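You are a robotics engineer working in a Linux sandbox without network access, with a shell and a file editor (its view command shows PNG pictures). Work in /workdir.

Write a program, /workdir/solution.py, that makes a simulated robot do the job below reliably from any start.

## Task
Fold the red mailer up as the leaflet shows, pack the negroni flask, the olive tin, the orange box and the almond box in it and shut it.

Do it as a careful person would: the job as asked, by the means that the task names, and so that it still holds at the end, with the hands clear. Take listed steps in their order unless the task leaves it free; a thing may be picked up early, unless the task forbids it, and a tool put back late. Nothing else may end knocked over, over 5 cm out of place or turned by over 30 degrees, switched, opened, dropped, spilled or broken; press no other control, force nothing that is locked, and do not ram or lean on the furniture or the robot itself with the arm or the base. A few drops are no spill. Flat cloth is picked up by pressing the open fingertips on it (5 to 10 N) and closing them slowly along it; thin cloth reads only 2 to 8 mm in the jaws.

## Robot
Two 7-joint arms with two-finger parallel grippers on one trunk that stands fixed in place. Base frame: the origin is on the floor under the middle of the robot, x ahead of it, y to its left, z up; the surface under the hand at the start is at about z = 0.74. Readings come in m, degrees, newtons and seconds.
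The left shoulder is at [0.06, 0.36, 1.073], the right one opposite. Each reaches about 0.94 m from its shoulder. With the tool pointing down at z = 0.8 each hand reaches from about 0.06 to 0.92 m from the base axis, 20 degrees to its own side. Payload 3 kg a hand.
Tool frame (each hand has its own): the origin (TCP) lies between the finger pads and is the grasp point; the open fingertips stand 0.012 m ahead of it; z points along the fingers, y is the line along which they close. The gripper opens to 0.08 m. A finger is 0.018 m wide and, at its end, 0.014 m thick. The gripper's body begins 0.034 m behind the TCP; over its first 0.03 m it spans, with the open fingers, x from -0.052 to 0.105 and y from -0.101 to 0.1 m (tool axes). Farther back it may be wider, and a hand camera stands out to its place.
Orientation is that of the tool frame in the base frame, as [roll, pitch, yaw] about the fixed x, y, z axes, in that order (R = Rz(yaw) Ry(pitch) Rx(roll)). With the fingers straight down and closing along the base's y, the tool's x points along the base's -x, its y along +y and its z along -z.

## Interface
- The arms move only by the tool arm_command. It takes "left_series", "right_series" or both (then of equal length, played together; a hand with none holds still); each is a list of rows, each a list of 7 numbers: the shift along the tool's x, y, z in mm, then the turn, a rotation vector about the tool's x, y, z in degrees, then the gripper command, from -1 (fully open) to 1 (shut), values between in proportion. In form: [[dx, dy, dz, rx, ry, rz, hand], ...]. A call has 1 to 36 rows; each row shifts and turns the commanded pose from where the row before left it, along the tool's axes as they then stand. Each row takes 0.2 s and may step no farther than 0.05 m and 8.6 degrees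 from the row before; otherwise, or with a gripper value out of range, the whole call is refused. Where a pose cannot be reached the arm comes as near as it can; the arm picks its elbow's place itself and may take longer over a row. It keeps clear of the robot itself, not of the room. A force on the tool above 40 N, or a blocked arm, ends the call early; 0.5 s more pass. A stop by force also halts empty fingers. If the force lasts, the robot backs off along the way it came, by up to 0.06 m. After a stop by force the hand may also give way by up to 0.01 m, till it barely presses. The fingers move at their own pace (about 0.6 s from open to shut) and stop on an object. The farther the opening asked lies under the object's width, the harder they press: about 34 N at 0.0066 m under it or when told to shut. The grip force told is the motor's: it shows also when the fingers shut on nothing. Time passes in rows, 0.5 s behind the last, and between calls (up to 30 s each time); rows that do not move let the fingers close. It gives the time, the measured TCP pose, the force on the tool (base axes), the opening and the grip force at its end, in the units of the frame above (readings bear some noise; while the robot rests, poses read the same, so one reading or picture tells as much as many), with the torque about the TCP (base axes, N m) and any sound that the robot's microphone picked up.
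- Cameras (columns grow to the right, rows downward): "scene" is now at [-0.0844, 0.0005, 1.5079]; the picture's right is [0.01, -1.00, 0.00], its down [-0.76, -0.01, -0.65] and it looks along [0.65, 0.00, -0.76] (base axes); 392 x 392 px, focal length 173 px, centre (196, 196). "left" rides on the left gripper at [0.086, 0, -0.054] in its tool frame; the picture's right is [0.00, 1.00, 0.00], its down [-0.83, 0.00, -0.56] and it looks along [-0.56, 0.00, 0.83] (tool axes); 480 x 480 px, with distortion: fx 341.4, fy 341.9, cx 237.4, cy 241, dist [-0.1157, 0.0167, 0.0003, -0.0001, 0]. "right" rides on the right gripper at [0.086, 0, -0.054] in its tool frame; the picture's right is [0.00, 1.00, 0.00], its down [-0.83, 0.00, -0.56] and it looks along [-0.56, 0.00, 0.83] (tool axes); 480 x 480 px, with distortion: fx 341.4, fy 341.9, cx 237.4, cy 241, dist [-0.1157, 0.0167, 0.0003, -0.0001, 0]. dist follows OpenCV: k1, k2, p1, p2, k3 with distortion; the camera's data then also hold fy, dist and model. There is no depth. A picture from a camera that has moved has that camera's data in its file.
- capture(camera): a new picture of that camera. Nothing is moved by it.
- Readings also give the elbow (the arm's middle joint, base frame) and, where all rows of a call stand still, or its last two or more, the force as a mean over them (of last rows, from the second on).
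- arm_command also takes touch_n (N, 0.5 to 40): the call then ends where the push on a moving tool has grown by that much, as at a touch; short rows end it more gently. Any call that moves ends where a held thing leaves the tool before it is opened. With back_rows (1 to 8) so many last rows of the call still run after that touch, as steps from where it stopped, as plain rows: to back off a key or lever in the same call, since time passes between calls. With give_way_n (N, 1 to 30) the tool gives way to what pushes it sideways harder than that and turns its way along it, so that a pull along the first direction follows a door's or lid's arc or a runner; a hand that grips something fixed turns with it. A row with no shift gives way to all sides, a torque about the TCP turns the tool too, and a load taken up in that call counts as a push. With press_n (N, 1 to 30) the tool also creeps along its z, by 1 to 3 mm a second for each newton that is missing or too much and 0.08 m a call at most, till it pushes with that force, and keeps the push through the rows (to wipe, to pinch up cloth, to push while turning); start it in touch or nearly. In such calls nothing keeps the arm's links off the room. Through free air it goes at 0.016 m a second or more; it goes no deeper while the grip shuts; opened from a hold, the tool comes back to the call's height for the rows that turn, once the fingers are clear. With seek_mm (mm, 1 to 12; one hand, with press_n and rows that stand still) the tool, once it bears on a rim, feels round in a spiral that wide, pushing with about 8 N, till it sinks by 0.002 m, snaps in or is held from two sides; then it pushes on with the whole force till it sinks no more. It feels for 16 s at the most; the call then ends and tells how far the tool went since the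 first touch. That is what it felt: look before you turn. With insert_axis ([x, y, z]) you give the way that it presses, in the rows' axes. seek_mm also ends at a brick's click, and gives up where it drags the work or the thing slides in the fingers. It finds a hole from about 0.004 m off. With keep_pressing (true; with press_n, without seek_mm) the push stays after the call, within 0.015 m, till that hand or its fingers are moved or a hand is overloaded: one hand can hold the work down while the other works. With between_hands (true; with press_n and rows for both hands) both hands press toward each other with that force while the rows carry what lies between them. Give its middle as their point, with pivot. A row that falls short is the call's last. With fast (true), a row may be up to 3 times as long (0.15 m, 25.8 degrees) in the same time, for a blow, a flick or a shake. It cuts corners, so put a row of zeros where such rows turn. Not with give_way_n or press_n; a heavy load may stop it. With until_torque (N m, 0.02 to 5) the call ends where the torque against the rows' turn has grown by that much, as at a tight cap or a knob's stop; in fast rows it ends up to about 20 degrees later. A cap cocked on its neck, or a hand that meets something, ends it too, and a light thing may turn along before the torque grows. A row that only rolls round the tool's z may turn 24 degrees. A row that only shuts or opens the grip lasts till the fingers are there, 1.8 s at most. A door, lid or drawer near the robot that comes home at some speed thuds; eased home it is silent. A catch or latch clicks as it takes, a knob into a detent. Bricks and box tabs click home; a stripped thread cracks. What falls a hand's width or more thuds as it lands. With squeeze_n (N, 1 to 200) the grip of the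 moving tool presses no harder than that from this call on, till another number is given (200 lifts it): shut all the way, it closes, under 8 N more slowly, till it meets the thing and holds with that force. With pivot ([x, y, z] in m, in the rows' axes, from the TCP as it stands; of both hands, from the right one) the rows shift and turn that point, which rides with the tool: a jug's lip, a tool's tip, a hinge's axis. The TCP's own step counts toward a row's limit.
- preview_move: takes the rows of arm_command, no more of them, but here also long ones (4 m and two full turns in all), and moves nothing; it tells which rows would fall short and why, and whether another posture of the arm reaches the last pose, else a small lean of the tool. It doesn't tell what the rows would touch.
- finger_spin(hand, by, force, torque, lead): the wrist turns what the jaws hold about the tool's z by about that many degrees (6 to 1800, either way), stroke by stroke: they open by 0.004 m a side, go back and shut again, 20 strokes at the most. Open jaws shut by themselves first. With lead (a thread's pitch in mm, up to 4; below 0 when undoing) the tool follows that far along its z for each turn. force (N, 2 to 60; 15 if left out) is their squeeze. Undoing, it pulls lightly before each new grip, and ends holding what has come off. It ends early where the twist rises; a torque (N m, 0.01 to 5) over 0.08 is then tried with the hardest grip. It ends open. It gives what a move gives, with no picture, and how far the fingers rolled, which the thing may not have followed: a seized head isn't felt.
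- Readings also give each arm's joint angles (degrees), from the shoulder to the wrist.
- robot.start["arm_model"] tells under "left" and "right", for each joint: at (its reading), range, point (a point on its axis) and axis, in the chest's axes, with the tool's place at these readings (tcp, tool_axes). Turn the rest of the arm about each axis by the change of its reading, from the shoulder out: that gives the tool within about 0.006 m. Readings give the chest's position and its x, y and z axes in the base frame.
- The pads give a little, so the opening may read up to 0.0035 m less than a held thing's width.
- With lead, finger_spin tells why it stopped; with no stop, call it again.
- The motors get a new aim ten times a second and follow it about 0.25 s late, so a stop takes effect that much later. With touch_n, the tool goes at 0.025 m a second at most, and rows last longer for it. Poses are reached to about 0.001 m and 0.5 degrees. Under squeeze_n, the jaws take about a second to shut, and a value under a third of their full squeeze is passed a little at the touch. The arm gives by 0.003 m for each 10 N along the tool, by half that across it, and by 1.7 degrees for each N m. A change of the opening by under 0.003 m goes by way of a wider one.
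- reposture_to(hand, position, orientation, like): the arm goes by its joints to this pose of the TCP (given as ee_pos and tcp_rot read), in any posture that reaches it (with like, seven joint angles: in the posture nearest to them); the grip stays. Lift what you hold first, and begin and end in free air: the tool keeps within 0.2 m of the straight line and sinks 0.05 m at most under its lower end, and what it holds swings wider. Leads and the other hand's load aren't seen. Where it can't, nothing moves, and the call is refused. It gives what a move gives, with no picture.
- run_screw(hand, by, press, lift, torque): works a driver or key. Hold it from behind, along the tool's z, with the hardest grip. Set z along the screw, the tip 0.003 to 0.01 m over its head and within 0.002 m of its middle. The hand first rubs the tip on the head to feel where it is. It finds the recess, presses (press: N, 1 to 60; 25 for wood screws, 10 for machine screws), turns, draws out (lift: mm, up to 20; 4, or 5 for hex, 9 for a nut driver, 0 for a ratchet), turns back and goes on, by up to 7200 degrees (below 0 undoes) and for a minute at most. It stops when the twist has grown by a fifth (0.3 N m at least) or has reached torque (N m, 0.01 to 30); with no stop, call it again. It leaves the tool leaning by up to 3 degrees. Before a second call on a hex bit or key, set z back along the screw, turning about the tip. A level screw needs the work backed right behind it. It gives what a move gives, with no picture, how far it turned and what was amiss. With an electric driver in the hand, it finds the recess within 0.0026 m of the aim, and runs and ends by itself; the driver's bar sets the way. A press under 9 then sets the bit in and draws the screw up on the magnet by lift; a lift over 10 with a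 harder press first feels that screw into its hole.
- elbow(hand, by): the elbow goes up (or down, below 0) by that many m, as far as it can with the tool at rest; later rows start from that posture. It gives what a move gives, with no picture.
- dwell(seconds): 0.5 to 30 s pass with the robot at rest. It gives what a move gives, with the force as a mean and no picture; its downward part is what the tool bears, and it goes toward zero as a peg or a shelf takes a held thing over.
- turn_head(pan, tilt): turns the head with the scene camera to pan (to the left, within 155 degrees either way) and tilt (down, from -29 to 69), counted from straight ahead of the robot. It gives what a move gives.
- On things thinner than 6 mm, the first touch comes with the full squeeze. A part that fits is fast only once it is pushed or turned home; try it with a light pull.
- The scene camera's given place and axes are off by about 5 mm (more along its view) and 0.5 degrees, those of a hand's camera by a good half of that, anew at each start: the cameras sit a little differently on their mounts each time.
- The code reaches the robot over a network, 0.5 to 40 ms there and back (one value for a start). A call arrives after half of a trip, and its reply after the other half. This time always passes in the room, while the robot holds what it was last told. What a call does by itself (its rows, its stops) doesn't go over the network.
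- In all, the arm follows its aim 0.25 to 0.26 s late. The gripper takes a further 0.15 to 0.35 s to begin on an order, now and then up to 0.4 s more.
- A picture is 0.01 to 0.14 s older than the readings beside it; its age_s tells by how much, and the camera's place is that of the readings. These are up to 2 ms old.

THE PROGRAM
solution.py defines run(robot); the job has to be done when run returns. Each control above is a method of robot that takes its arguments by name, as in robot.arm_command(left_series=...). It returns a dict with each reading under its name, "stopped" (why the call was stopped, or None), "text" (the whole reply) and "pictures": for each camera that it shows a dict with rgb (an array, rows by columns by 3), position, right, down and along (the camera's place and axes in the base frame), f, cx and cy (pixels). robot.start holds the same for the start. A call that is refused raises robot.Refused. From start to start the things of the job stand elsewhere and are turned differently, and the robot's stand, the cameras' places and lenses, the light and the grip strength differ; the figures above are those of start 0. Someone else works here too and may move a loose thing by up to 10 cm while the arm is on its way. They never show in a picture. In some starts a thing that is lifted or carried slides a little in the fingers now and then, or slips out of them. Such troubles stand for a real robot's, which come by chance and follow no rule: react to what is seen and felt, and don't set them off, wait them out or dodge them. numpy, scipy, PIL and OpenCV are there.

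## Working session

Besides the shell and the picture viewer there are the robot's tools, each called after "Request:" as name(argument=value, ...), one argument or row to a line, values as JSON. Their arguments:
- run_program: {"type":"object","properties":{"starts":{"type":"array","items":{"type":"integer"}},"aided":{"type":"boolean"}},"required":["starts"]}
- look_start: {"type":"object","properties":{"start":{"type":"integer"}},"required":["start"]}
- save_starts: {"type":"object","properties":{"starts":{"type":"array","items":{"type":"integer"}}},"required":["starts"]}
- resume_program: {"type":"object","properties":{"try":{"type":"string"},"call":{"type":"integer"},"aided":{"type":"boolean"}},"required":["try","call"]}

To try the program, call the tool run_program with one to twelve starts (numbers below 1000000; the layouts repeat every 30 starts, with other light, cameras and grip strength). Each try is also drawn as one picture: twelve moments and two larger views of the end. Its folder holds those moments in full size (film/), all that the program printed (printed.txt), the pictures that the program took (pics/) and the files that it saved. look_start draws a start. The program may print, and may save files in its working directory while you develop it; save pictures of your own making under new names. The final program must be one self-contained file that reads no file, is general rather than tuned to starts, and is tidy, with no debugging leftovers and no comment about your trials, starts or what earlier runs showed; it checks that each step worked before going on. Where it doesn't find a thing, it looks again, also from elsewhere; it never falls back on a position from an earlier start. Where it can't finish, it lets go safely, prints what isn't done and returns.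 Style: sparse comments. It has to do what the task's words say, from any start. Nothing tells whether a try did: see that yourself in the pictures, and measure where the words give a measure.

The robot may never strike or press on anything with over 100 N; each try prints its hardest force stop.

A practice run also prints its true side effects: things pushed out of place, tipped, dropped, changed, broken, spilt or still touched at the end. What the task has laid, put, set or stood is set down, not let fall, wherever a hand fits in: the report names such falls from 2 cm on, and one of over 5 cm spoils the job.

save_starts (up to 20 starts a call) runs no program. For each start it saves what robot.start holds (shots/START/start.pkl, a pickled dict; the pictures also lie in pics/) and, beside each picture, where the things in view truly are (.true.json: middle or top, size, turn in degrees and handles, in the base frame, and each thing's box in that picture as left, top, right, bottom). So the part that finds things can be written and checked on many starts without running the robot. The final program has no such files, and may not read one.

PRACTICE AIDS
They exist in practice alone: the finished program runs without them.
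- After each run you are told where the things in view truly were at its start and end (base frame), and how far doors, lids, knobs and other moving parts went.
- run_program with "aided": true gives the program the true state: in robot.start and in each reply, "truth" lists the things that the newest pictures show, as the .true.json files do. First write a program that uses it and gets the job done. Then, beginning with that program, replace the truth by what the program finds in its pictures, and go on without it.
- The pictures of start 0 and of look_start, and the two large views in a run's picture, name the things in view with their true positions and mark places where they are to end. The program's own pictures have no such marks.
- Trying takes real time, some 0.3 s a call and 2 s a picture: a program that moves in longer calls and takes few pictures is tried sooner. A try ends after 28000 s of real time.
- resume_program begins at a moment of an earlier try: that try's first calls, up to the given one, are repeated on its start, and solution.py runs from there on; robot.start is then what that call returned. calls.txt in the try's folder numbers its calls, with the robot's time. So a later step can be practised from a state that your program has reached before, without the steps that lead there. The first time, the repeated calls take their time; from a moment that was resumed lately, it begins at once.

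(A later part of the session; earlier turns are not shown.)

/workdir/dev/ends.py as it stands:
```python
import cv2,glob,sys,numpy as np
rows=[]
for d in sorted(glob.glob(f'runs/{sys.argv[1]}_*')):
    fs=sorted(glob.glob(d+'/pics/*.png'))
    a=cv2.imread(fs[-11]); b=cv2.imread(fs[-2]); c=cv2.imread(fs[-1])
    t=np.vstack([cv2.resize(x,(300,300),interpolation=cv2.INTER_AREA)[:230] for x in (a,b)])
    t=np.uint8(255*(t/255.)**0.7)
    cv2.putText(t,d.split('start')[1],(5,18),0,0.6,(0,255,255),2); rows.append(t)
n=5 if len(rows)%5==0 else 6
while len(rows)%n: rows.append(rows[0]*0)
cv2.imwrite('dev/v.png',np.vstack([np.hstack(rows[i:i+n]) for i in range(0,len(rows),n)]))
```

View /workdir/dev/v.png

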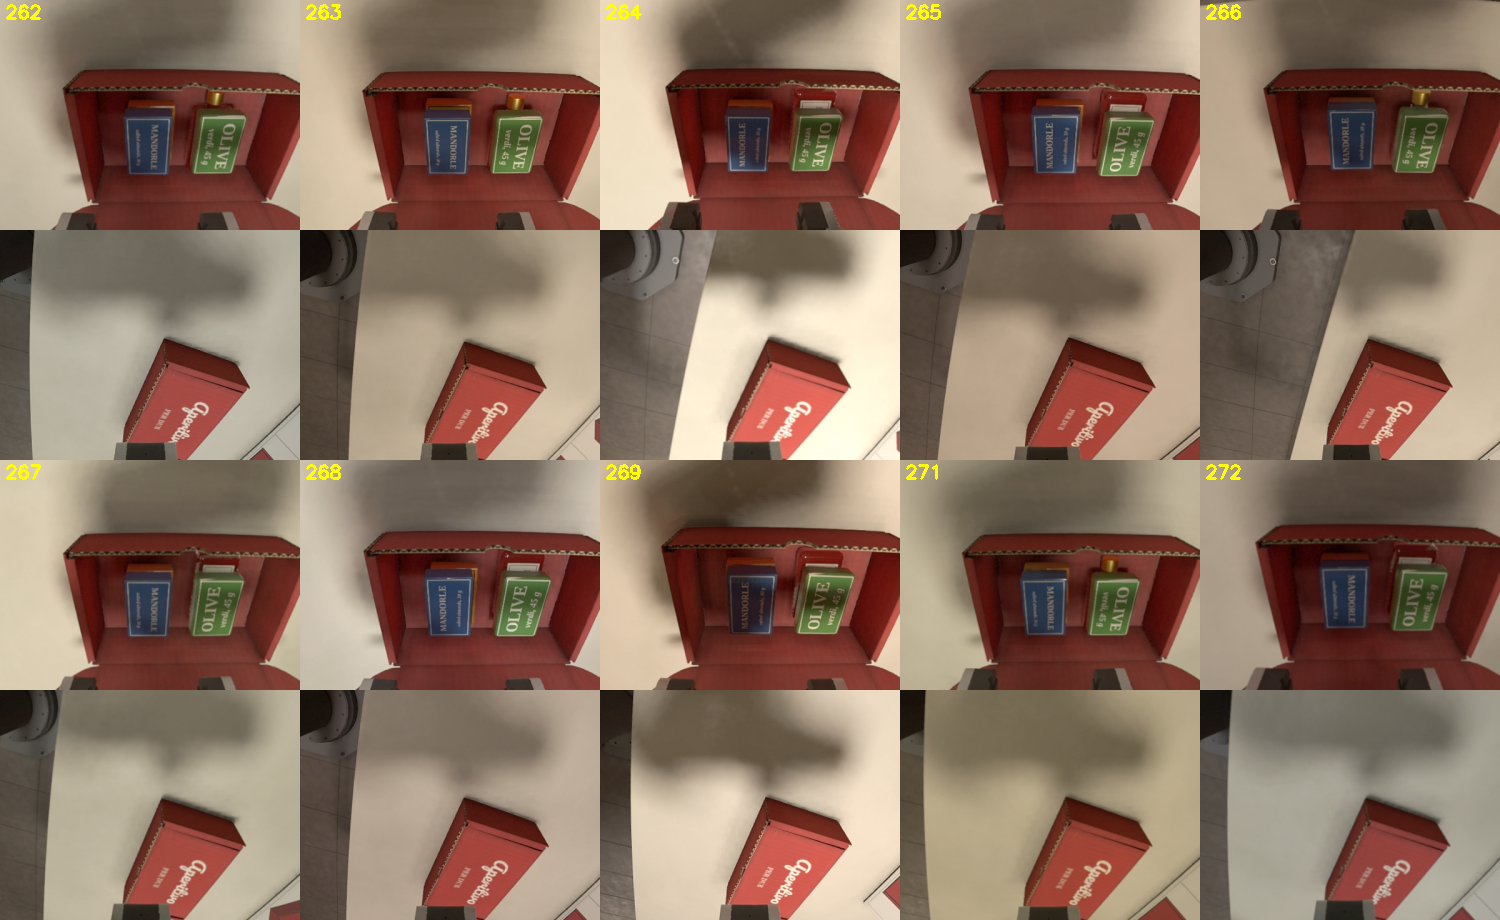

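Request:
run_program(
  starts=[270,273,274,275,276,277,278,279,280,281],
)

```text
start 270: the program ran to its end; ended at 684 s after 410 calls; force stops 0; side effects: none; picture: runs/126_start270/film.png
truly, at the start (base frame, m): red mailer middle [0.696, -0.077, 0.741], turned 114.0 degrees; negroni flask middle [0.589, 0.377, 0.749], turned -108.0 degrees; red mailer inside top [0.692, -0.078, 0.743], turned 114.0 degrees; olive tin middle [0.703, 0.253, 0.749], turned 22.0 degrees; orange box middle [0.607, -0.485, 0.749], turned 102.0 degrees; almond box middle [0.62, -0.364, 0.75], turned 73.0 degrees; red mailer tuck flap middle [0.46, -0.183, 0.741], turned to -0.0 degrees (shut 90.0, open 0.0); red mailer lid middle [0.536, -0.149, 0.741], turned to -0.0 degrees (shut 90.0, open 0.0); red mailer left lid wing middle [0.579, -0.248, 0.741], turned to 0.0 degrees (shut 90.0, open 0.0); red mailer right lid wing middle [0.49, -0.05, 0.741], turned to 0.0 degrees (shut 90.0, open 0.0); red mailer back wall middle [0.615, -0.113, 0.741], turned to -0.0 degrees (shut 90.0, open 0.0); red mailer right inner wall middle [0.617, 0.099, 0.741], turned to 0.0 degrees (shut 90.0, open 0.0); red mailer left back ear middle [0.666, -0.223, 0.741], turned to 0.0 degrees (shut 90.0, open 0.0); red mailer right wall top middle [0.63, 0.07, 0.741], turned to 0.0 degrees (shut 90.0, open 0.0); red mailer right front ear middle [0.726, 0.069, 0.741], turned to -0.0 degrees (shut 90.0, open 0.0); red mailer right outer wall middle [0.644, 0.04, 0.741], turned to -0.0 degrees (shut 90.0, open 0.0)
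truly, at the end (base frame, m): red mailer left wall top middle [0.597, 0.089, 0.801], turned to 81.9 degrees (shut 90.0, open 0.0); red mailer left front ear middle [0.563, 0.09, 0.771], turned to 89.5 degrees (shut 90.0, open 0.0); red mailer left lid wing middle [0.597, 0.08, 0.776], turned to 92.7 degrees (shut 90.0, open 0.0); red mailer left outer wall middle [0.597, 0.092, 0.771], turned to 89.6 degrees (shut 90.0, open 0.0); red mailer left inner wall middle [0.597, 0.085, 0.772], turned to 97.3 degrees (shut 90.0, open 0.0); red mailer right wall top middle [0.589, -0.101, 0.801], turned to 81.6 degrees (shut 90.0, open 0.0); red mailer right outer wall middle [0.588, -0.105, 0.771], turned to 89.6 degrees (shut 90.0, open 0.0); red mailer lid middle [0.593, -0.006, 0.798], turned to 91.2 degrees (shut 90.0, open 0.0); red mailer front wall middle [0.532, -0.004, 0.771], turned to 87.1 degrees (shut 90.0, open 0.0); red mailer tuck flap middle [0.536, -0.004, 0.77], turned to 88.3 degrees (shut 90.0, open 0.0); red mailer back wall middle [0.651, -0.009, 0.771], turned to 91.1 degrees (shut 90.0, open 0.0)
truly, parts that move: red mailer tuck flap turns from 90 (shut) to 0 (open) degrees: -0 at the start, -0 to 113.2 on the way, 88.3 at the end; red mailer lid turns from 90 (shut) to 0 (open) degrees: -0 at the start, -4.5 to 91.2 on the way, 91.2 at the end; red mailer left lid wing turns from 90 (shut) to 0 (open) degrees: 0 at the start, -5.5 to 172 on the way, 92.7 at the end; red mailer right lid wing turns from 90 (shut) to 0 (open) degrees: 0 at the start, 0 to 172 on the way, 93 at the end; red mailer back wall turns from 90 (shut) to 0 (open) degrees: -0 at the start, -0.2 to 149.8 on the way, 91.1 at the end; red mailer right inner wall turns from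 90 (shut) to 0 (open) degrees: 0 at the start, 0 to 110 on the way, 97.7 at the end; red mailer left back ear turns from 90 (shut) to 0 (open) degrees: 0 at the start, -30.2 to 148.9 on the way, 89.5 at the end; red mailer right wall top turns from 90 (shut) to 0 (open) degrees: 0 at the start, 0 to 97.7 on the way, 81.6 at the end
The mailer is folded, packed and shut.

start 273: the program ran to its end; ended at 779 s after 479 calls; force stops 0; side effects: none; picture: runs/126_start273/film.png
truly, at the start (base frame, m): red mailer middle [0.534, -0.081, 0.741], turned -38.0 degrees; negroni flask middle [0.605, 0.351, 0.749], turned -92.0 degrees; red mailer inside top [0.537, -0.078, 0.743], turned -38.0 degrees; olive tin middle [0.516, 0.182, 0.749], turned 35.0 degrees; orange box middle [0.685, -0.347, 0.749], turned 180.0 degrees; almond box middle [0.45, -0.316, 0.75], turned 88.0 degrees; red mailer right front ear middle [0.576, -0.224, 0.741], turned to -0.0 degrees (shut 90.0, open 0.0); red mailer right wall top middle [0.661, -0.18, 0.741], turned to 0.0 degrees (shut 90.0, open 0.0); red mailer right inner wall middle [0.686, -0.2, 0.741], turned to 0.0 degrees (shut 90.0, open 0.0); red mailer right outer wall middle [0.635, -0.16, 0.741], turned to -0.0 degrees (shut 90.0, open 0.0); red mailer front wall middle [0.48, -0.151, 0.741], turned to 0.0 degrees (shut 90.0, open 0.0); red mailer right back ear middle [0.683, -0.087, 0.741], turned to 0.0 degrees (shut 90.0, open 0.0); red mailer left lid wing middle [0.557, 0.125, 0.741], turned to 0.0 degrees (shut 90.0, open 0.0); red mailer tuck flap middle [0.693, 0.123, 0.741], turned to -0.0 degrees (shut 90.0, open 0.0); red mailer lid middle [0.642, 0.057, 0.741], turned to -0.0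 degrees (shut 90.0, open 0.0); red mailer back wall middle [0.589, -0.011, 0.741], turned to -0.0 degrees (shut 90.0, open 0.0)
truly, at the end (base frame, m): red mailer left wall top middle [0.599, 0.087, 0.801], turned to 81.7 degrees (shut 90.0, open 0.0); red mailer left lid wing middle [0.598, 0.078, 0.776], turned to 92.8 degrees (shut 90.0, open 0.0); red mailer left outer wall middle [0.599, 0.091, 0.771], turned to 89.6 degrees (shut 90.0, open 0.0); red mailer left inner wall middle [0.598, 0.084, 0.772], turned to 97.6 degrees (shut 90.0, open 0.0); red mailer right wall top middle [0.592, -0.103, 0.801], turned to 80.1 degrees (shut 90.0, open 0.0); red mailer right outer wall middle [0.592, -0.106, 0.771], turned to 89.6 degrees (shut 90.0, open 0.0); red mailer lid middle [0.596, -0.008, 0.798], turned to 91.0 degrees (shut 90.0, open 0.0); red mailer front wall middle [0.536, -0.006, 0.771], turned to 88.6 degrees (shut 90.0, open 0.0); red mailer tuck flap middle [0.539, -0.006, 0.77], turned to 88.6 degrees (shut 90.0, open 0.0); red mailer back wall middle [0.654, -0.01, 0.771], turned to 91.3 degrees (shut 90.0, open 0.0)
truly, parts that move: red mailer right front ear turns from 90 (shut) to 0 (open) degrees: -0 at the start, -56.8 to 149 on the way, 89.5 at the end; red mailer right wall top turns from 90 (shut) to 0 (open) degrees: 0 at the start, 0 to 96.6 on the way, 80.1 at the end; red mailer right inner wall turns from 90 (shut) to 0 (open) degrees: 0 at the start, 0 to 110.5 on the way, 99.1 at the end; red mailer right outer wall turns from 90 (shut) to 0 (open) degrees: -0 at the start, -0.4 to 90.5 on the way, 89.6 at the end; red mailer front wall turns from 90 (shut) to 0 (open) degrees: 0 at the start, 0 to 154.6 on the way, 88.6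 at the end; red mailer right back ear turns from 90 (shut) to 0 (open) degrees: 0 at the start, -31.8 to 141.4 on the way, 89.5 at the end; red mailer left lid wing turns from 90 (shut) to 0 (open) degrees: 0 at the start, -1.2 to 172 on the way, 92.8 at the end; red mailer tuck flap turns from 90 (shut) to 0 (open) degrees: -0 at the start, -0 to 112.8 on the way, 88.6 at the end
The mailer is folded, packed and shut.

start 274: the program ran to its end; ended at 694 s after 407 calls; force stops 0; side effects: none; picture: runs/126_start274/film.png
truly, at the start (base frame, m): red mailer middle [0.663, 0.06, 0.741], turned 74.0 degrees; negroni flask middle [0.753, 0.317, 0.749], turned 24.0 degrees; red mailer inside top [0.659, 0.061, 0.743], turned 74.0 degrees; olive tin middle [0.753, 0.451, 0.749], turned -129.0 degrees; orange box middle [0.559, -0.325, 0.749], turned 124.0 degrees; almond box middle [0.688, -0.201, 0.75], turned -81.0 degrees; red mailer left inner wall middle [0.61, -0.125, 0.741], turned to 0.0 degrees (shut 90.0, open 0.0); red mailer left wall top middle [0.619, -0.094, 0.741], turned to 0.0 degrees (shut 90.0, open 0.0); red mailer left back ear middle [0.546, -0.032, 0.741], turned to 0.0 degrees (shut 90.0, open 0.0); red mailer left outer wall middle [0.628, -0.063, 0.741], turned to -0.0 degrees (shut 90.0, open 0.0); red mailer left lid wing middle [0.464, 0.004, 0.741], turned to 0.0 degrees (shut 90.0, open 0.0); red mailer left front ear middle [0.714, -0.08, 0.741], turned to -0.0 degrees (shut 90.0, open 0.0); red mailer back wall middle [0.578, 0.085, 0.741], turned to -0.0 degrees (shut 90.0, open 0.0); red mailer lid middle [0.494, 0.108, 0.741], turned to -0.0 degrees (shut 90.0, open 0.0); red mailer front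 wall middle [0.748, 0.036, 0.741], turned to 0.0 degrees (shut 90.0, open 0.0); red mailer tuck flap middle [0.414, 0.131, 0.741], turned to -0.0 degrees (shut 90.0, open 0.0)
truly, at the end (base frame, m): red mailer middle [0.601, -0.006, 0.741], turned -92.0 degrees; red mailer left wall top middle [0.604, 0.089, 0.801], turned to 82.2 degrees (shut 90.0, open 0.0); red mailer left lid wing middle [0.604, 0.079, 0.776], turned to 93.2 degrees (shut 90.0, open 0.0); red mailer left outer wall middle [0.604, 0.092, 0.771], turned to 89.6 degrees (shut 90.0, open 0.0); red mailer left inner wall middle [0.604, 0.085, 0.772], turned to 97.0 degrees (shut 90.0, open 0.0); red mailer right wall top middle [0.598, -0.102, 0.801], turned to 82.3 degrees (shut 90.0, open 0.0); red mailer right outer wall middle [0.598, -0.105, 0.771], turned to 89.6 degrees (shut 90.0, open 0.0); red mailer lid middle [0.601, -0.006, 0.798], turned to 91.0 degrees (shut 90.0, open 0.0); red mailer front wall middle [0.541, -0.005, 0.771], turned to 88.8 degrees (shut 90.0, open 0.0); red mailer right inner wall middle [0.598, -0.098, 0.772], turned to 96.9 degrees (shut 90.0, open 0.0); red mailer tuck flap middle [0.545, -0.005, 0.77], turned to 88.5 degrees (shut 90.0, open 0.0); red mailer back wall middle [0.659, -0.008, 0.771], turned to 91.3 degrees (shut 90.0, open 0.0)
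truly, parts that move: red mailer left inner wall turns from 90 (shut) to 0 (open) degrees: 0 at the start, 0 to 109 on the way, 97 at the end; red mailer left wall top turns from 90 (shut) to 0 (open) degrees: 0 at the start, -0.5 to 98.2 on the way, 82.2 at the end; red mailer left back ear turns from 90 (shut) to 0 (open) degrees: 0 at the start, -31.2 to 151.8 on the way, 89.5 at the end; red mailer left outer wall turns from 90 (shut) to 0 (open) degrees: -0 at the start, -1.9 to 90.4 on the way, 89.6 at the end; red mailer left lid wing turns from 90 (shut) to 0 (open) degrees: 0 at the start, -0.3 to 172 on the way, 93.2 at the end; red mailer left front ear turns from 90 (shut) to 0 (open) degrees: -0 at the start, -60 to 145.3 on the way, 89.5 at the end; red mailer back wall turns from 90 (shut) to 0 (open) degrees: -0 at the start, -0.1 to 150.1 on the way, 91.3 at the end; red mailer lid turns from 90 (shut) to 0 (open) degrees: -0 at the start, -3.1 to 91.1 on the way, 91 at the end
The mailer is folded, packed and shut.

start 275: the program ran to its end; ended at 669 s after 397 calls; force stops 0; side effects: none; picture: runs/126_start275/film.png
truly, at the start (base frame, m): red mailer middle [0.53, -0.036, 0.741], turned 153.0 degrees; negroni flask middle [0.469, 0.287, 0.749], turned 148.0 degrees; red mailer inside top [0.528, -0.04, 0.743], turned 153.0 degrees; olive tin middle [0.678, 0.28, 0.749], turned 39.0 degrees; orange box middle [0.753, -0.289, 0.749], turned 155.0 degrees; almond box middle [0.47, -0.42, 0.75], turned 77.0 degrees; red mailer left lid wing middle [0.546, -0.243, 0.741], turned to 0.0 degrees (shut 90.0, open 0.0); red mailer right front ear middle [0.462, 0.097, 0.741], turned to -0.0 degrees (shut 90.0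, open 0.0); red mailer tuck flap middle [0.412, -0.266, 0.741], turned to -0.0 degrees (shut 90.0, open 0.0); red mailer left back ear middle [0.598, -0.169, 0.741], turned to 0.0 degrees (shut 90.0, open 0.0); red mailer lid middle [0.45, -0.192, 0.741], turned to -0.0 degrees (shut 90.0, open 0.0); red mailer right wall top middle [0.387, 0.037, 0.741], turned to -0.0 degrees (shut 90.0, open 0.0); red mailer front wall middle [0.57, 0.042, 0.741], turned to 0.0 degrees (shut 90.0, open 0.0); red mailer right outer wall middle [0.416, 0.022, 0.741], turned to -0.0 degrees (shut 90.0, open 0.0); red mailer right inner wall middle [0.358, 0.052, 0.741], turned to -0.0 degrees (shut 90.0, open 0.0); red mailer back wall middle [0.49, -0.115, 0.741], turned to -0.0 degrees (shut 90.0, open 0.0)
truly, at the end (base frame, m): red mailer middle [0.597, -0.013, 0.741], turned -89.0 degrees; red mailer left wall top middle [0.595, 0.082, 0.801], turned to 81.7 degrees (shut 90.0, open 0.0); red mailer left lid wing middle [0.596, 0.073, 0.776], turned to 93.4 degrees (shut 90.0, open 0.0); red mailer left outer wall middle [0.595, 0.086, 0.771], turned to 89.6 degrees (shut 90.0, open 0.0); red mailer left inner wall middle [0.595, 0.078, 0.772], turned to 97.5 degrees (shut 90.0, open 0.0); red mailer right wall top middle [0.599, -0.108, 0.801], turned to 81.0 degrees (shut 90.0, open 0.0); red mailer lid middle [0.598, -0.013, 0.798], turned to 91.7 degrees (shut 90.0, open 0.0); red mailer right outer wall middle [0.599, -0.111, 0.771], turned to 89.6 degrees (shut 90.0, open 0.0); red mailer front wall middle [0.537, -0.014, 0.771], turned to 88.9 degrees (shut 90.0, open 0.0); red mailer tuck flap middle [0.541, -0.014, 0.77], turned to 87.8 degrees (shut 90.0, open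 0.0); red mailer back wall middle [0.656, -0.012, 0.771], turned to 90.6 degrees (shut 90.0, open 0.0); leaflet middle [0.942, -0.058, 0.873], turned -86.0 degrees
truly, parts that move: red mailer left lid wing turns from 90 (shut) to 0 (open) degrees: 0 at the start, -1.5 to 172 on the way, 93.4 at the end; red mailer right front ear turns from 90 (shut) to 0 (open) degrees: -0 at the start, -57.6 to 150.1 on the way, 89.5 at the end; red mailer tuck flap turns from 90 (shut) to 0 (open) degrees: -0 at the start, -0 to 120.1 on the way, 87.8 at the end; red mailer left back ear turns from 90 (shut) to 0 (open) degrees: 0 at the start, -33.5 to 150.9 on the way, 89.5 at the end; red mailer lid turns from 90 (shut) to 0 (open) degrees: -0 at the start, -3.6 to 91.7 on the way, 91.7 at the end; red mailer right wall top turns from 90 (shut) to 0 (open) degrees: -0 at the start, -0 to 98.2 on the way, 81 at the end; red mailer front wall turns from 90 (shut) to 0 (open) degrees: 0 at the start, 0 to 154.8 on the way, 88.9 at the end; red mailer right outer wall turns from 90 (shut) to 0 (open) degrees: -0 at the start, -0.7 to 90.5 on the way, 89.6 at the end
The mailer is folded, packed and shut.

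start 276: the program ran to its end; ended at 672 s after 394 calls; force stops 0; side effects: none; picture: runs/126_start276/film.png
truly, at the start (base frame, m): red mailer middle [0.598, -0.064, 0.741], turned -114.0 degrees; negroni flask middle [0.692, 0.31, 0.749], turned 144.0 degrees; red mailer inside top [0.602, -0.066, 0.743], turned -114.0 degrees; olive tin middle [0.812, 0.279, 0.749], turned -68.0 degrees; orange box middle [0.808, -0.352, 0.749], turned 170.0 degrees; almond box middle [0.588, -0.369, 0.75], turned 154.0 degrees; red mailer right wall top middle [0.532, -0.211, 0.741], turned to 0.0 degrees (shut 90.0, open 0.0); red mailer right inner wall middle [0.519, -0.24, 0.741], turned to 0.0 degrees (shut 90.0, open 0.0); red mailer right outer wall middle [0.546, -0.181, 0.741], turned to -0.0 degrees (shut 90.0, open 0.0); red mailer right back ear middle [0.628, -0.21, 0.741], turned to 0.0 degrees (shut 90.0, open 0.0); red mailer right front ear middle [0.469, -0.139, 0.741], turned to -0.0 degrees (shut 90.0, open 0.0); red mailer right lid wing middle [0.715, -0.235, 0.741], turned to 0.0 degrees (shut 90.0, open 0.0); red mailer back wall middle [0.679, -0.1, 0.741], turned to -0.0 degrees (shut 90.0, open 0.0); red mailer left inner wall middle [0.677, 0.112, 0.741], turned to 0.0 degrees (shut 90.0, open 0.0); red mailer front wall middle [0.518, -0.028, 0.741], turned to 0.0 degrees (shut 90.0, open 0.0); red mailer left wall top middle [0.664, 0.083, 0.741], turned to 0.0 degrees (shut 90.0, open 0.0)
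truly, at the end (base frame, m): red mailer left wall top middle [0.595, 0.088, 0.801], turned to 81.9 degrees (shut 90.0, open 0.0); red mailer left lid wing middle [0.595, 0.079, 0.776], turned to 92.3 degrees (shut 90.0, open 0.0); red mailer left outer wall middle [0.595, 0.091, 0.771], turned to 89.6 degrees (shut 90.0, open 0.0); red mailer left inner wall middle [0.595, 0.084, 0.772], turned to 97.4 degrees (shut 90.0, open 0.0); red mailer right wall top middle [0.592, -0.103, 0.801], turned to 81.6 degrees (shut 90.0, open 0.0); red mailer right outer wall middle [0.592, -0.106, 0.771], turned to 89.6 degrees (shut 90.0, open 0.0); red mailer lid middle [0.594, -0.007, 0.798], turned to 91.0 degrees (shut 90.0, open 0.0); red mailer right inner wall middle [0.592, -0.099, 0.772], turned to 97.6 degrees (shut 90.0, open 0.0); red mailer front wall middle [0.534, -0.007, 0.771], turned to 89.0 degrees (shut 90.0, open 0.0); red mailer tuck flap middle [0.537, -0.007, 0.77], turned to 88.6 degrees (shut 90.0, open 0.0); red mailer back wall middle [0.652, -0.008, 0.771], turned to 91.3 degrees (shut 90.0, open 0.0)
truly, parts that move: red mailer right wall top turns from 90 (shut) to 0 (open) degrees: 0 at the start, 0 to 93.5 on the way, 81.6 at the end; red mailer right inner wall turns from 90 (shut) to 0 (open) degrees: 0 at the start, 0 to 107.5 on the way, 97.6 at the end; red mailer right outer wall turns from 90 (shut) to 0 (open) degrees: -0 at the start, -0.8 to 90.5 on the way, 89.6 at the end; red mailer right back ear turns from 90 (shut) to 0 (open) degrees: 0 at the start, -31.1 to 144.6 on the way, 89.5 at the end; red mailer right front ear turns from 90 (shut) to 0 (open) degrees: -0 at the start, -54.8 to 151.5 on the way, 89.5 at the end;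 red mailer right lid wing turns from 90 (shut) to 0 (open) degrees: 0 at the start, 0 to 172 on the way, 93.1 at the end; red mailer back wall turns from 90 (shut) to 0 (open) degrees: -0 at the start, -0.2 to 149.9 on the way, 91.3 at the end; red mailer left inner wall turns from 90 (shut) to 0 (open) degrees: 0 at the start, 0 to 102.2 on the way, 97.4 at the end
The mailer is folded, packed and shut.

start 277: the program ran to its end; ended at 711 s after 420 calls; force stops 0; side effects: none; picture: runs/126_start277/film.png
truly, at the start (base frame, m): red mailer middle [0.668, -0.166, 0.741], turned -3.0 degrees; negroni flask middle [0.498, 0.148, 0.749], turned 34.0 degrees; red mailer inside top [0.668, -0.162, 0.743], turned -3.0 degrees; olive tin middle [0.628, 0.185, 0.749], turned 133.0 degrees; orange box middle [0.712, -0.486, 0.749], turned 122.0 degrees; almond box middle [0.626, -0.362, 0.75], turned 29.0 degrees; red mailer left front ear middle [0.543, -0.247, 0.741], turned to -0.0 degrees (shut 90.0, open 0.0); red mailer left inner wall middle [0.475, -0.156, 0.741], turned to 0.0 degrees (shut 90.0, open 0.0); red mailer left wall top middle [0.507, -0.158, 0.741], turned to 0.0 degrees (shut 90.0, open 0.0); red mailer left outer wall middle [0.54, -0.159, 0.741], turned to -0.0 degrees (shut 90.0, open 0.0); red mailer front wall middle [0.664, -0.254, 0.741], turned to 0.0 degrees (shut 90.0, open 0.0); red mailer left back ear middle [0.552, -0.073, 0.741], turned to 0.0 degrees (shut 90.0, open 0.0); red mailer left lid wing middle [0.568, 0.016, 0.741], turned to 0.0 degrees (shut 90.0, open 0.0); red mailer back wall middle [0.673, -0.077, 0.741], turned to -0.0 degrees (shut 90.0, open 0.0); red mailer right front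 ear middle [0.785, -0.259, 0.741], turned to -0.0 degrees (shut 90.0, open 0.0); red mailer lid middle [0.677, 0.01, 0.741], turned to -0.0 degrees (shut 90.0, open 0.0)
truly, at the end (base frame, m): red mailer middle [0.592, -0.005, 0.741], turned -92.0 degrees; red mailer left wall top middle [0.595, 0.09, 0.801], turned to 81.6 degrees (shut 90.0, open 0.0); red mailer left lid wing middle [0.595, 0.08, 0.776], turned to 93.5 degrees (shut 90.0, open 0.0); red mailer left outer wall middle [0.595, 0.093, 0.771], turned to 89.6 degrees (shut 90.0, open 0.0); red mailer left inner wall middle [0.595, 0.086, 0.772], turned to 97.6 degrees (shut 90.0, open 0.0); red mailer right wall top middle [0.588, -0.1, 0.801], turned to 80.3 degrees (shut 90.0, open 0.0); red mailer right outer wall middle [0.588, -0.104, 0.771], turned to 89.6 degrees (shut 90.0, open 0.0); red mailer lid middle [0.592, -0.005, 0.798], turned to 91.0 degrees (shut 90.0, open 0.0); red mailer right inner wall middle [0.588, -0.097, 0.773], turned to 98.9 degrees (shut 90.0, open 0.0); red mailer front wall middle [0.532, -0.003, 0.771], turned to 88.8 degrees (shut 90.0, open 0.0); red mailer tuck flap middle [0.535, -0.003, 0.77], turned to 88.6 degrees (shut 90.0, open 0.0); red mailer back wall middle [0.65, -0.007, 0.771], turned to 91.3 degrees (shut 90.0, open 0.0)
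truly, parts that move: red mailer left front ear turns from 90 (shut) to 0 (open) degrees: -0 at the start, -60.6 to 149.9 on the way, 89.5 at the end; red mailer left inner wall turns from 90 (shut) to 0 (open) degrees: 0 at the start, 0 to 104.3 on the way, 97.6 at the end; red mailer left wall top turns from 90 (shut) to 0 (open) degrees: 0 at the start, 0 to 98.2 on the way, 81.6 at the end; red mailer left outer wall turns from 90 (shut) to 0 (open) degrees: -0 at the start, -1.5 to 90.4 on the way, 89.6 at the end; red mailer front wall turns from 90 (shut) to 0 (open) degrees: 0 at the start, 0 to 155.6 on the way, 88.8 at the end; red mailer left back ear turns from 90 (shut) to 0 (open) degrees: 0 at the start, -29.9 to 149.2 on the way, 89.5 at the end; red mailer left lid wing turns from 90 (shut) to 0 (open) degrees: 0 at the start, -1.1 to 172 on the way, 93.5 at the end; red mailer back wall turns from 90 (shut) to 0 (open) degrees: -0 at the start, -0.1 to 149.7 on the way, 91.3 at the end
The mailer is folded, packed and shut.

start 278: the program ran to its end; ended at 686 s after 397 calls; force stops 0; side effects: none; picture: runs/126_start278/film.png
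truly, at the start (base frame, m): red mailer middle [0.597, -0.049, 0.741], turned -116.0 degrees; negroni flask middle [0.632, 0.28, 0.749], turned 123.0 degrees; red mailer inside top [0.6, -0.051, 0.743], turned -116.0 degrees; olive tin middle [0.889, 0.238, 0.749], turned -144.0 degrees; orange box middle [0.804, -0.325, 0.749], turned 145.0 degrees; almond box middle [0.596, -0.473, 0.75], turned 112.0 degrees; red mailer left inner wall middle [0.683, 0.124, 0.741], turned to 0.0 degrees (shut 90.0, open 0.0); red mailer left wall top middle [0.669, 0.095, 0.741], turned to 0.0 degrees (shut 90.0, open 0.0); red mailer left front ear middle [0.573, 0.098, 0.741], turned to -0.0 degrees (shut 90.0, open 0.0); red mailer left outer wall middle [0.654, 0.066, 0.741], turned to -0.0 degrees (shut 90.0, open 0.0); red mailer right back ear middle [0.621, -0.196, 0.741], turned to 0.0 degrees (shut 90.0, open 0.0); red mailer right inner wall middle [0.511, -0.222, 0.741], turned to 0.0 degrees (shut 90.0, open 0.0); red mailer right lid wing middle [0.707, -0.225, 0.741], turned to 0.0 degrees (shut 90.0, open 0.0); red mailer right wall top middle [0.525, -0.193, 0.741], turned to 0.0 degrees (shut 90.0, open 0.0); red mailer right outer wall middle [0.54, -0.164, 0.741], turned to -0.0 degrees (shut 90.0, open 0.0); red mailer left back ear middle [0.729, 0.021, 0.741], turned to 0.0 degrees (shut 90.0, open 0.0)
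truly, at the end (base frame, m): red mailer middle [0.593, -0.007, 0.741], turned -92.0 degrees; red mailer left wall top middle [0.596, 0.088, 0.801], turned to 80.7 degrees (shut 90.0, open 0.0); red mailer left lid wing middle [0.596, 0.079, 0.776], turned to 93.1 degrees (shut 90.0, open 0.0); red mailer left outer wall middle [0.596, 0.091, 0.771], turned to 89.6 degrees (shut 90.0, open 0.0); red mailer left inner wall middle [0.596, 0.084, 0.773], turned to 98.5 degrees (shut 90.0, open 0.0); red mailer right wall top middle [0.589, -0.102, 0.801], turned to 81.6 degrees (shut 90.0, open 0.0); red mailer right outer wall middle [0.589, -0.105, 0.771], turned to 89.6 degrees (shut 90.0, open 0.0); red mailer lid middle [0.593, -0.007, 0.798], turned to 91.0 degrees (shut 90.0, open 0.0); red mailer front wall middle [0.533, -0.005, 0.771], turned to 88.9 degrees (shut 90.0, open 0.0); red mailer right inner wall middle [0.589, -0.098, 0.772], turned to 97.7 degrees (shut 90.0, open 0.0); red mailer tuck flap middle [0.536, -0.005, 0.77], turned to 88.6 degrees (shut 90.0, open 0.0); red mailer back wall middle [0.651, -0.009, 0.771], turned to 91.3 degrees (shut 90.0, open 0.0)
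truly, parts that move: red mailer left inner wall turns from 90 (shut) to 0 (open) degrees: 0 at the start, 0 to 109.6 on the way, 98.5 at the end; red mailer left wall top turns from 90 (shut) to 0 (open) degrees: 0 at the start, -0.3 to 98.8 on the way, 80.7 at the end; red mailer left front ear turns from 90 (shut) to 0 (open) degrees: -0 at the start, -58 to 148.4 on the way, 89.5 at the end; red mailer left outer wall turns from 90 (shut) to 0 (open) degrees: -0 at the start, -2.5 to 90.4 on the way, 89.6 at the end; red mailer right back ear turns from 90 (shut) to 0 (open) degrees: 0 at the start, -32.9 to 141.6 on the way, 89.5 at the end; red mailer right inner wall turns from 90 (shut) to 0 (open) degrees: 0 at the start, 0 to 110.3 on the way, 97.7 at the end; red mailer right lid wing turns from 90 (shut) to 0 (open) degrees: 0 at the start, 0 to 172 on the way, 93 at the end; red mailer right wall top turns from 90 (shut) to 0 (open) degrees: 0 at the start, 0 to 96.2 on the way, 81.6 at the end
The mailer is folded, packed and shut.

start 279: the program ran to its end; ended at 675 s after 401 calls; force stops 0; side effects: none; picture: runs/126_start279/film.png
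truly, at the start (base frame, m): red mailer middle [0.558, -0.069, 0.741], turned -113.0 degrees; negroni flask middle [0.62, 0.362, 0.749], turned 163.0 degrees; red mailer inside top [0.562, -0.07, 0.743], turned -113.0 degrees; olive tin middle [0.677, 0.205, 0.749], turned 125.0 degrees; orange box middle [0.712, -0.36, 0.749], turned -31.0 degrees; almond box middle [0.505, -0.383, 0.75], turned 136.0 degrees; red mailer right back ear middle [0.59, -0.215, 0.741], turned to 0.0 degrees (shut 90.0, open 0.0); red mailer right inner wall middle [0.482, -0.246, 0.741], turned to 0.0 degrees (shut 90.0, open 0.0); red mailer right lid wing middle [0.677, -0.239, 0.741], turned to 0.0 degrees (shut 90.0, open 0.0); red mailer right wall top middle [0.494, -0.217, 0.741], turned to 0.0 degrees (shut 90.0, open 0.0); red mailer left inner wall middle [0.635, 0.108, 0.741], turned to 0.0 degrees (shut 90.0, open 0.0); red mailer right outer wall middle [0.507, -0.186, 0.741], turned to -0.0 degrees (shut 90.0, open 0.0); red mailer left front ear middle [0.526, 0.077, 0.741], turned to -0.0 degrees (shut 90.0, open 0.0); red mailer left wall top middle [0.622, 0.079, 0.741], turned to 0.0 degrees (shut 90.0, open 0.0); red mailer left outer wall middle [0.609, 0.049, 0.741], turned to -0.0 degrees (shut 90.0, open 0.0); red mailer right front ear middle [0.43, -0.145, 0.741], turned to -0.0 degrees (shut 90.0, open 0.0)
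truly, at the end (base frame, m): red mailer middle [0.592, 0.0, 0.741], turned -91.0 degrees; red mailer left wall top middle [0.594, 0.095, 0.801], turned to 81.6 degrees (shut 90.0, open 0.0); red mailer left lid wing middle [0.593, 0.086, 0.776], turned to 92.8 degrees (shut 90.0, open 0.0); red mailer left outer wall middle [0.594, 0.098, 0.771], turned to 89.6 degrees (shut 90.0, open 0.0); red mailer left inner wall middle [0.594, 0.091, 0.772], turned to 97.6 degrees (shut 90.0, open 0.0); red mailer right wall top middle [0.59, -0.095, 0.801], turned to 79.8 degrees (shut 90.0, open 0.0); red mailer right outer wall middle [0.59, -0.099, 0.771], turned to 89.6 degrees (shut 90.0, open 0.0); red mailer lid middle [0.592, 0.0, 0.798], turned to 91.0 degrees (shut 90.0, open 0.0); red mailer right inner wall middle [0.59, -0.092, 0.773], turned to 99.4 degrees (shut 90.0, open 0.0); red mailer front wall middle [0.532, 0.001, 0.771], turned to 88.9 degrees (shut 90.0, open 0.0); red mailer tuck flap middle [0.535, 0.001, 0.77], turned to 88.6 degrees (shut 90.0, open 0.0); red mailer back wall middle [0.65, -0.001, 0.771], turned to 91.3 degrees (shut 90.0, open 0.0); leaflet middle [0.943, -0.047, 0.873], turned -86.0 degrees
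truly, parts that move: red mailer right back ear turns from 90 (shut) to 0 (open) degrees: 0 at the start, -26.9 to 140.8 on the way, 89.5 at the end; red mailer right inner wall turns from 90 (shut) to 0 (open) degrees: 0 at the start, 0 to 109.9 on the way, 99.4 at the end; red mailer right lid wing turns from 90 (shut) to 0 (open) degrees: 0 at the start, 0 to 172 on the way, 93.1 at the end; red mailer right wall top turns from 90 (shut) to 0 (open) degrees: 0 at the start, 0 to 91.2 on the way, 79.8 at the end; red mailer left inner wall turns from 90 (shut) to 0 (open) degrees: 0 at the start, 0 to 110.4 on the way, 97.6 at the end; red mailer right outer wall turns from 90 (shut) to 0 (open) degrees: -0 at the start, -0.6 to 90.5 on the way, 89.6 at the end; red mailer left front ear turns from 90 (shut) to 0 (open) degrees: -0 at the start, -60.8 to 147.3 on the way, 89.5 at the end; red mailer left wall top turns from 90 (shut) to 0 (open) degrees: 0 at the start, -0.1 to 98.1 on the way, 81.6 at the end
The mailer is folded, packed and shut.

start 280: the program ran to its end; ended at 683 s after 408 calls; force stops 0; side effects: none; picture: runs/126_start280/film.png
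truly, at the start (base frame, m): red mailer middle [0.577, 0.024, 0.741], turned -122.0 degrees; negroni flask middle [0.716, 0.309, 0.749], turned -116.0 degrees; red mailer inside top [0.581, 0.022, 0.743], turned -122.0 degrees; olive tin middle [0.576, 0.299, 0.749], turned -113.0 degrees; orange box middle [0.738, -0.257, 0.749], turned -158.0 degrees; almond box middle [0.623, -0.302, 0.75], turned -175.0 degrees; red mailer right lid wing middle [0.669, -0.162, 0.741], turned to 0.0 degrees (shut 90.0, open 0.0); red mailer right back ear middle [0.587, -0.125, 0.741], turned to 0.0 degrees (shut 90.0, open 0.0); red mailer right inner wall middle [0.475, -0.14, 0.741], turned to 0.0 degrees (shut 90.0, open 0.0); red mailer right wall top middle [0.492, -0.112, 0.741], turned to 0.0 degrees (shut 90.0, open 0.0); red mailer lid middle [0.726, -0.07, 0.741], turned to -0.0 degrees (shut 90.0, open 0.0); red mailer tuck flap middle [0.796, -0.114, 0.741], turned to -0.0 degrees (shut 90.0, open 0.0); red mailer right outer wall middle [0.509, -0.085, 0.741], turned to -0.0 degrees (shut 90.0, open 0.0); red mailer left front ear middle [0.568, 0.173, 0.741], turned to -0.0 degrees (shut 90.0, open 0.0); red mailer back wall middle [0.652, -0.023, 0.741], turned to -0.0 degrees (shut 90.0, open 0.0); red mailer front wall middle [0.503, 0.071, 0.741], turned to 0.0 degrees (shut 90.0, open 0.0)
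truly, at the end (base frame, m): red mailer middle [0.593, -0.007, 0.741], turned -91.0 degrees; red mailer left wall top middle [0.594, 0.088, 0.801], turned to 81.8 degrees (shut 90.0, open 0.0); red mailer left lid wing middle [0.594, 0.079, 0.776], turned to 92.9 degrees (shut 90.0, open 0.0); red mailer left outer wall middle [0.594, 0.092, 0.771], turned to 89.6 degrees (shut 90.0, open 0.0); red mailer left inner wall middle [0.594, 0.085, 0.772], turned to 97.4 degrees (shut 90.0, open 0.0); red mailer right wall top middle [0.592, -0.102, 0.801], turned to 81.6 degrees (shut 90.0, open 0.0); red mailer right outer wall middle [0.592, -0.105, 0.771], turned to 89.6 degrees (shut 90.0, open 0.0); red mailer lid middle [0.593, -0.007, 0.798], turned to 91.0 degrees (shut 90.0, open 0.0); red mailer front wall middle [0.533, -0.006, 0.771], turned to 89.0 degrees (shut 90.0, open 0.0); red mailer right inner wall middle [0.592, -0.098, 0.772], turned to 97.7 degrees (shut 90.0, open 0.0); red mailer tuck flap middle [0.536, -0.006, 0.77], turned to 88.6 degrees (shut 90.0, open 0.0); red mailer back wall middle [0.651, -0.007, 0.771], turned to 91.3 degrees (shut 90.0, open 0.0)
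truly, parts that move: red mailer right lid wing turns from 90 (shut) to 0 (open) degrees: 0 at the start, 0 to 172 on the way, 93 at the end; red mailer right back ear turns from 90 (shut) to 0 (open) degrees: 0 at the start, -32.4 to 139.3 on the way, 89.5 at the end; red mailer right inner wall turns from 90 (shut) to 0 (open) degrees: 0 at the start, 0 to 105.3 on the way, 97.7 at the end; red mailer right wall top turns from 90 (shut) to 0 (open) degrees: 0 at the start, 0 to 97.8 on the way, 81.6 at the end; red mailer lid turns from 90 (shut) to 0 (open) degrees: -0 at the start, -4.1 to 91 on the way, 91 at the end; red mailer tuck flap turns from 90 (shut) to 0 (open) degrees: -0 at the start, -0 to 114.4 on the way, 88.6 at the end; red mailer right outer wall turns from 90 (shut) to 0 (open) degrees: -0 at the start, -0.7 to 90.5 on the way, 89.6 at the end; red mailer left front ear turns from 90 (shut) to 0 (open) degrees: -0 at the start, -61.6 to 149.3 on the way, 89.5 at the end
The mailer is folded, packed and shut.

start 281: the program ran to its end; ended at 701 s after 417 calls; force stops 0; side effects: none; picture: runs/126_start281/film.png
truly, at the start (base frame, m): red mailer middle [0.482, -0.017, 0.741], turned -97.0 degrees; negroni flask middle [0.531, 0.361, 0.749], turned -60.0 degrees; red mailer inside top [0.486, -0.017, 0.743], turned -97.0 degrees; olive tin middle [0.663, 0.244, 0.749], turned -61.0 degrees; orange box middle [0.517, -0.364, 0.749], turned -146.0 degrees; almond box middle [0.693, -0.383, 0.75], turned -96.0 degrees; red mailer right wall top middle [0.463, -0.176, 0.741], turned to 0.0 degrees (shut 90.0, open 0.0); red mailer right inner wall middle [0.459, -0.208, 0.741], turned to 0.0 degrees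 (shut 90.0, open 0.0); red mailer right outer wall middle [0.467, -0.144, 0.741], turned to -0.0 degrees (shut 90.0, open 0.0); red mailer right back ear middle [0.554, -0.147, 0.741], turned to 0.0 degrees (shut 90.0, open 0.0); red mailer right front ear middle [0.381, -0.126, 0.741], turned to -0.0 degrees (shut 90.0, open 0.0); red mailer right lid wing middle [0.644, -0.146, 0.741], turned to 0.0 degrees (shut 90.0, open 0.0); red mailer back wall middle [0.57, -0.027, 0.741], turned to -0.0 degrees (shut 90.0, open 0.0); red mailer front wall middle [0.395, -0.006, 0.741], turned to 0.0 degrees (shut 90.0, open 0.0); red mailer left inner wall middle [0.505, 0.175, 0.741], turned to 0.0 degrees (shut 90.0, open 0.0); red mailer left wall top middle [0.501, 0.143, 0.741], turned to 0.0 degrees (shut 90.0, open 0.0)
truly, at the end (base frame, m): red mailer middle [0.579, -0.007, 0.741], turned -93.0 degrees; red mailer left wall top middle [0.583, 0.088, 0.801], turned to 81.5 degrees (shut 90.0, open 0.0); red mailer left lid wing middle [0.583, 0.079, 0.776], turned to 93.1 degrees (shut 90.0, open 0.0); red mailer left outer wall middle [0.583, 0.092, 0.771], turned to 89.6 degrees (shut 90.0, open 0.0); red mailer left inner wall middle [0.583, 0.085, 0.773], turned to 97.8 degrees (shut 90.0, open 0.0); red mailer right wall top middle [0.574, -0.102, 0.801], turned to 80.4 degrees (shut 90.0, open 0.0); red mailer right outer wall middle [0.574, -0.105, 0.771], turned to 89.6 degrees (shut 90.0, open 0.0); red mailer lid middle [0.579, -0.007, 0.798], turned to 91.0 degrees (shut 90.0, open 0.0); red mailer front wall middle [0.519, -0.004, 0.771], turned to 88.9 degrees (shut 90.0, open 0.0); red mailer right inner wall middle [0.574, -0.098, 0.773], turned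 to 98.8 degrees (shut 90.0, open 0.0); red mailer tuck flap middle [0.522, -0.004, 0.77], turned to 88.6 degrees (shut 90.0, open 0.0); red mailer back wall middle [0.637, -0.009, 0.771], turned to 91.3 degrees (shut 90.0, open 0.0); leaflet middle [0.886, -0.032, 0.873], turned -94.0 degrees
truly, parts that move: red mailer right wall top turns from 90 (shut) to 0 (open) degrees: 0 at the start, 0 to 95.3 on the way, 80.4 at the end; red mailer right inner wall turns from 90 (shut) to 0 (open) degrees: 0 at the start, 0 to 109.6 on the way, 98.8 at the end; red mailer right outer wall turns from 90 (shut) to 0 (open) degrees: -0 at the start, -0.7 to 90.5 on the way, 89.6 at the end; red mailer right back ear turns from 90 (shut) to 0 (open) degrees: 0 at the start, -31.5 to 139.5 on the way, 89.5 at the end; red mailer right front ear turns from 90 (shut) to 0 (open) degrees: -0 at the start, -54.8 to 150.6 on the way, 89.5 at the end; red mailer right lid wing turns from 90 (shut) to 0 (open) degrees: 0 at the start, 0 to 172 on the way, 92.6 at the end; red mailer back wall turns from 90 (shut) to 0 (open) degrees: -0 at the start, -0.2 to 150.2 on the way, 91.3 at the end; red mailer front wall turns from 90 (shut) to 0 (open) degrees: 0 at the start, 0 to 153.9 on the way, 88.9 at the end
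The mailer is folded, packed and shut.
```

```bash
cd /workdir && python3 dev/ends.py 126 && for d in runs/126_*; do echo $d; cat $d/printed.txt; done
```

```text
runs/126_start270
The mailer is folded, packed and shut.
runs/126_start273
The mailer is folded, packed and shut.
runs/126_start274
The mailer is folded, packed and shut.
runs/126_start275
The mailer is folded, packed and shut.
runs/126_start276
The mailer is folded, packed and shut.
runs/126_start277
The mailer is folded, packed and shut.
runs/126_start278
The mailer is folded, packed and shut.
runs/126_start279
The mailer is folded, packed and shut.
runs/126_start280
The mailer is folded, packed and shut.
runs/126_start281
The mailer is folded, packed and shut.
```

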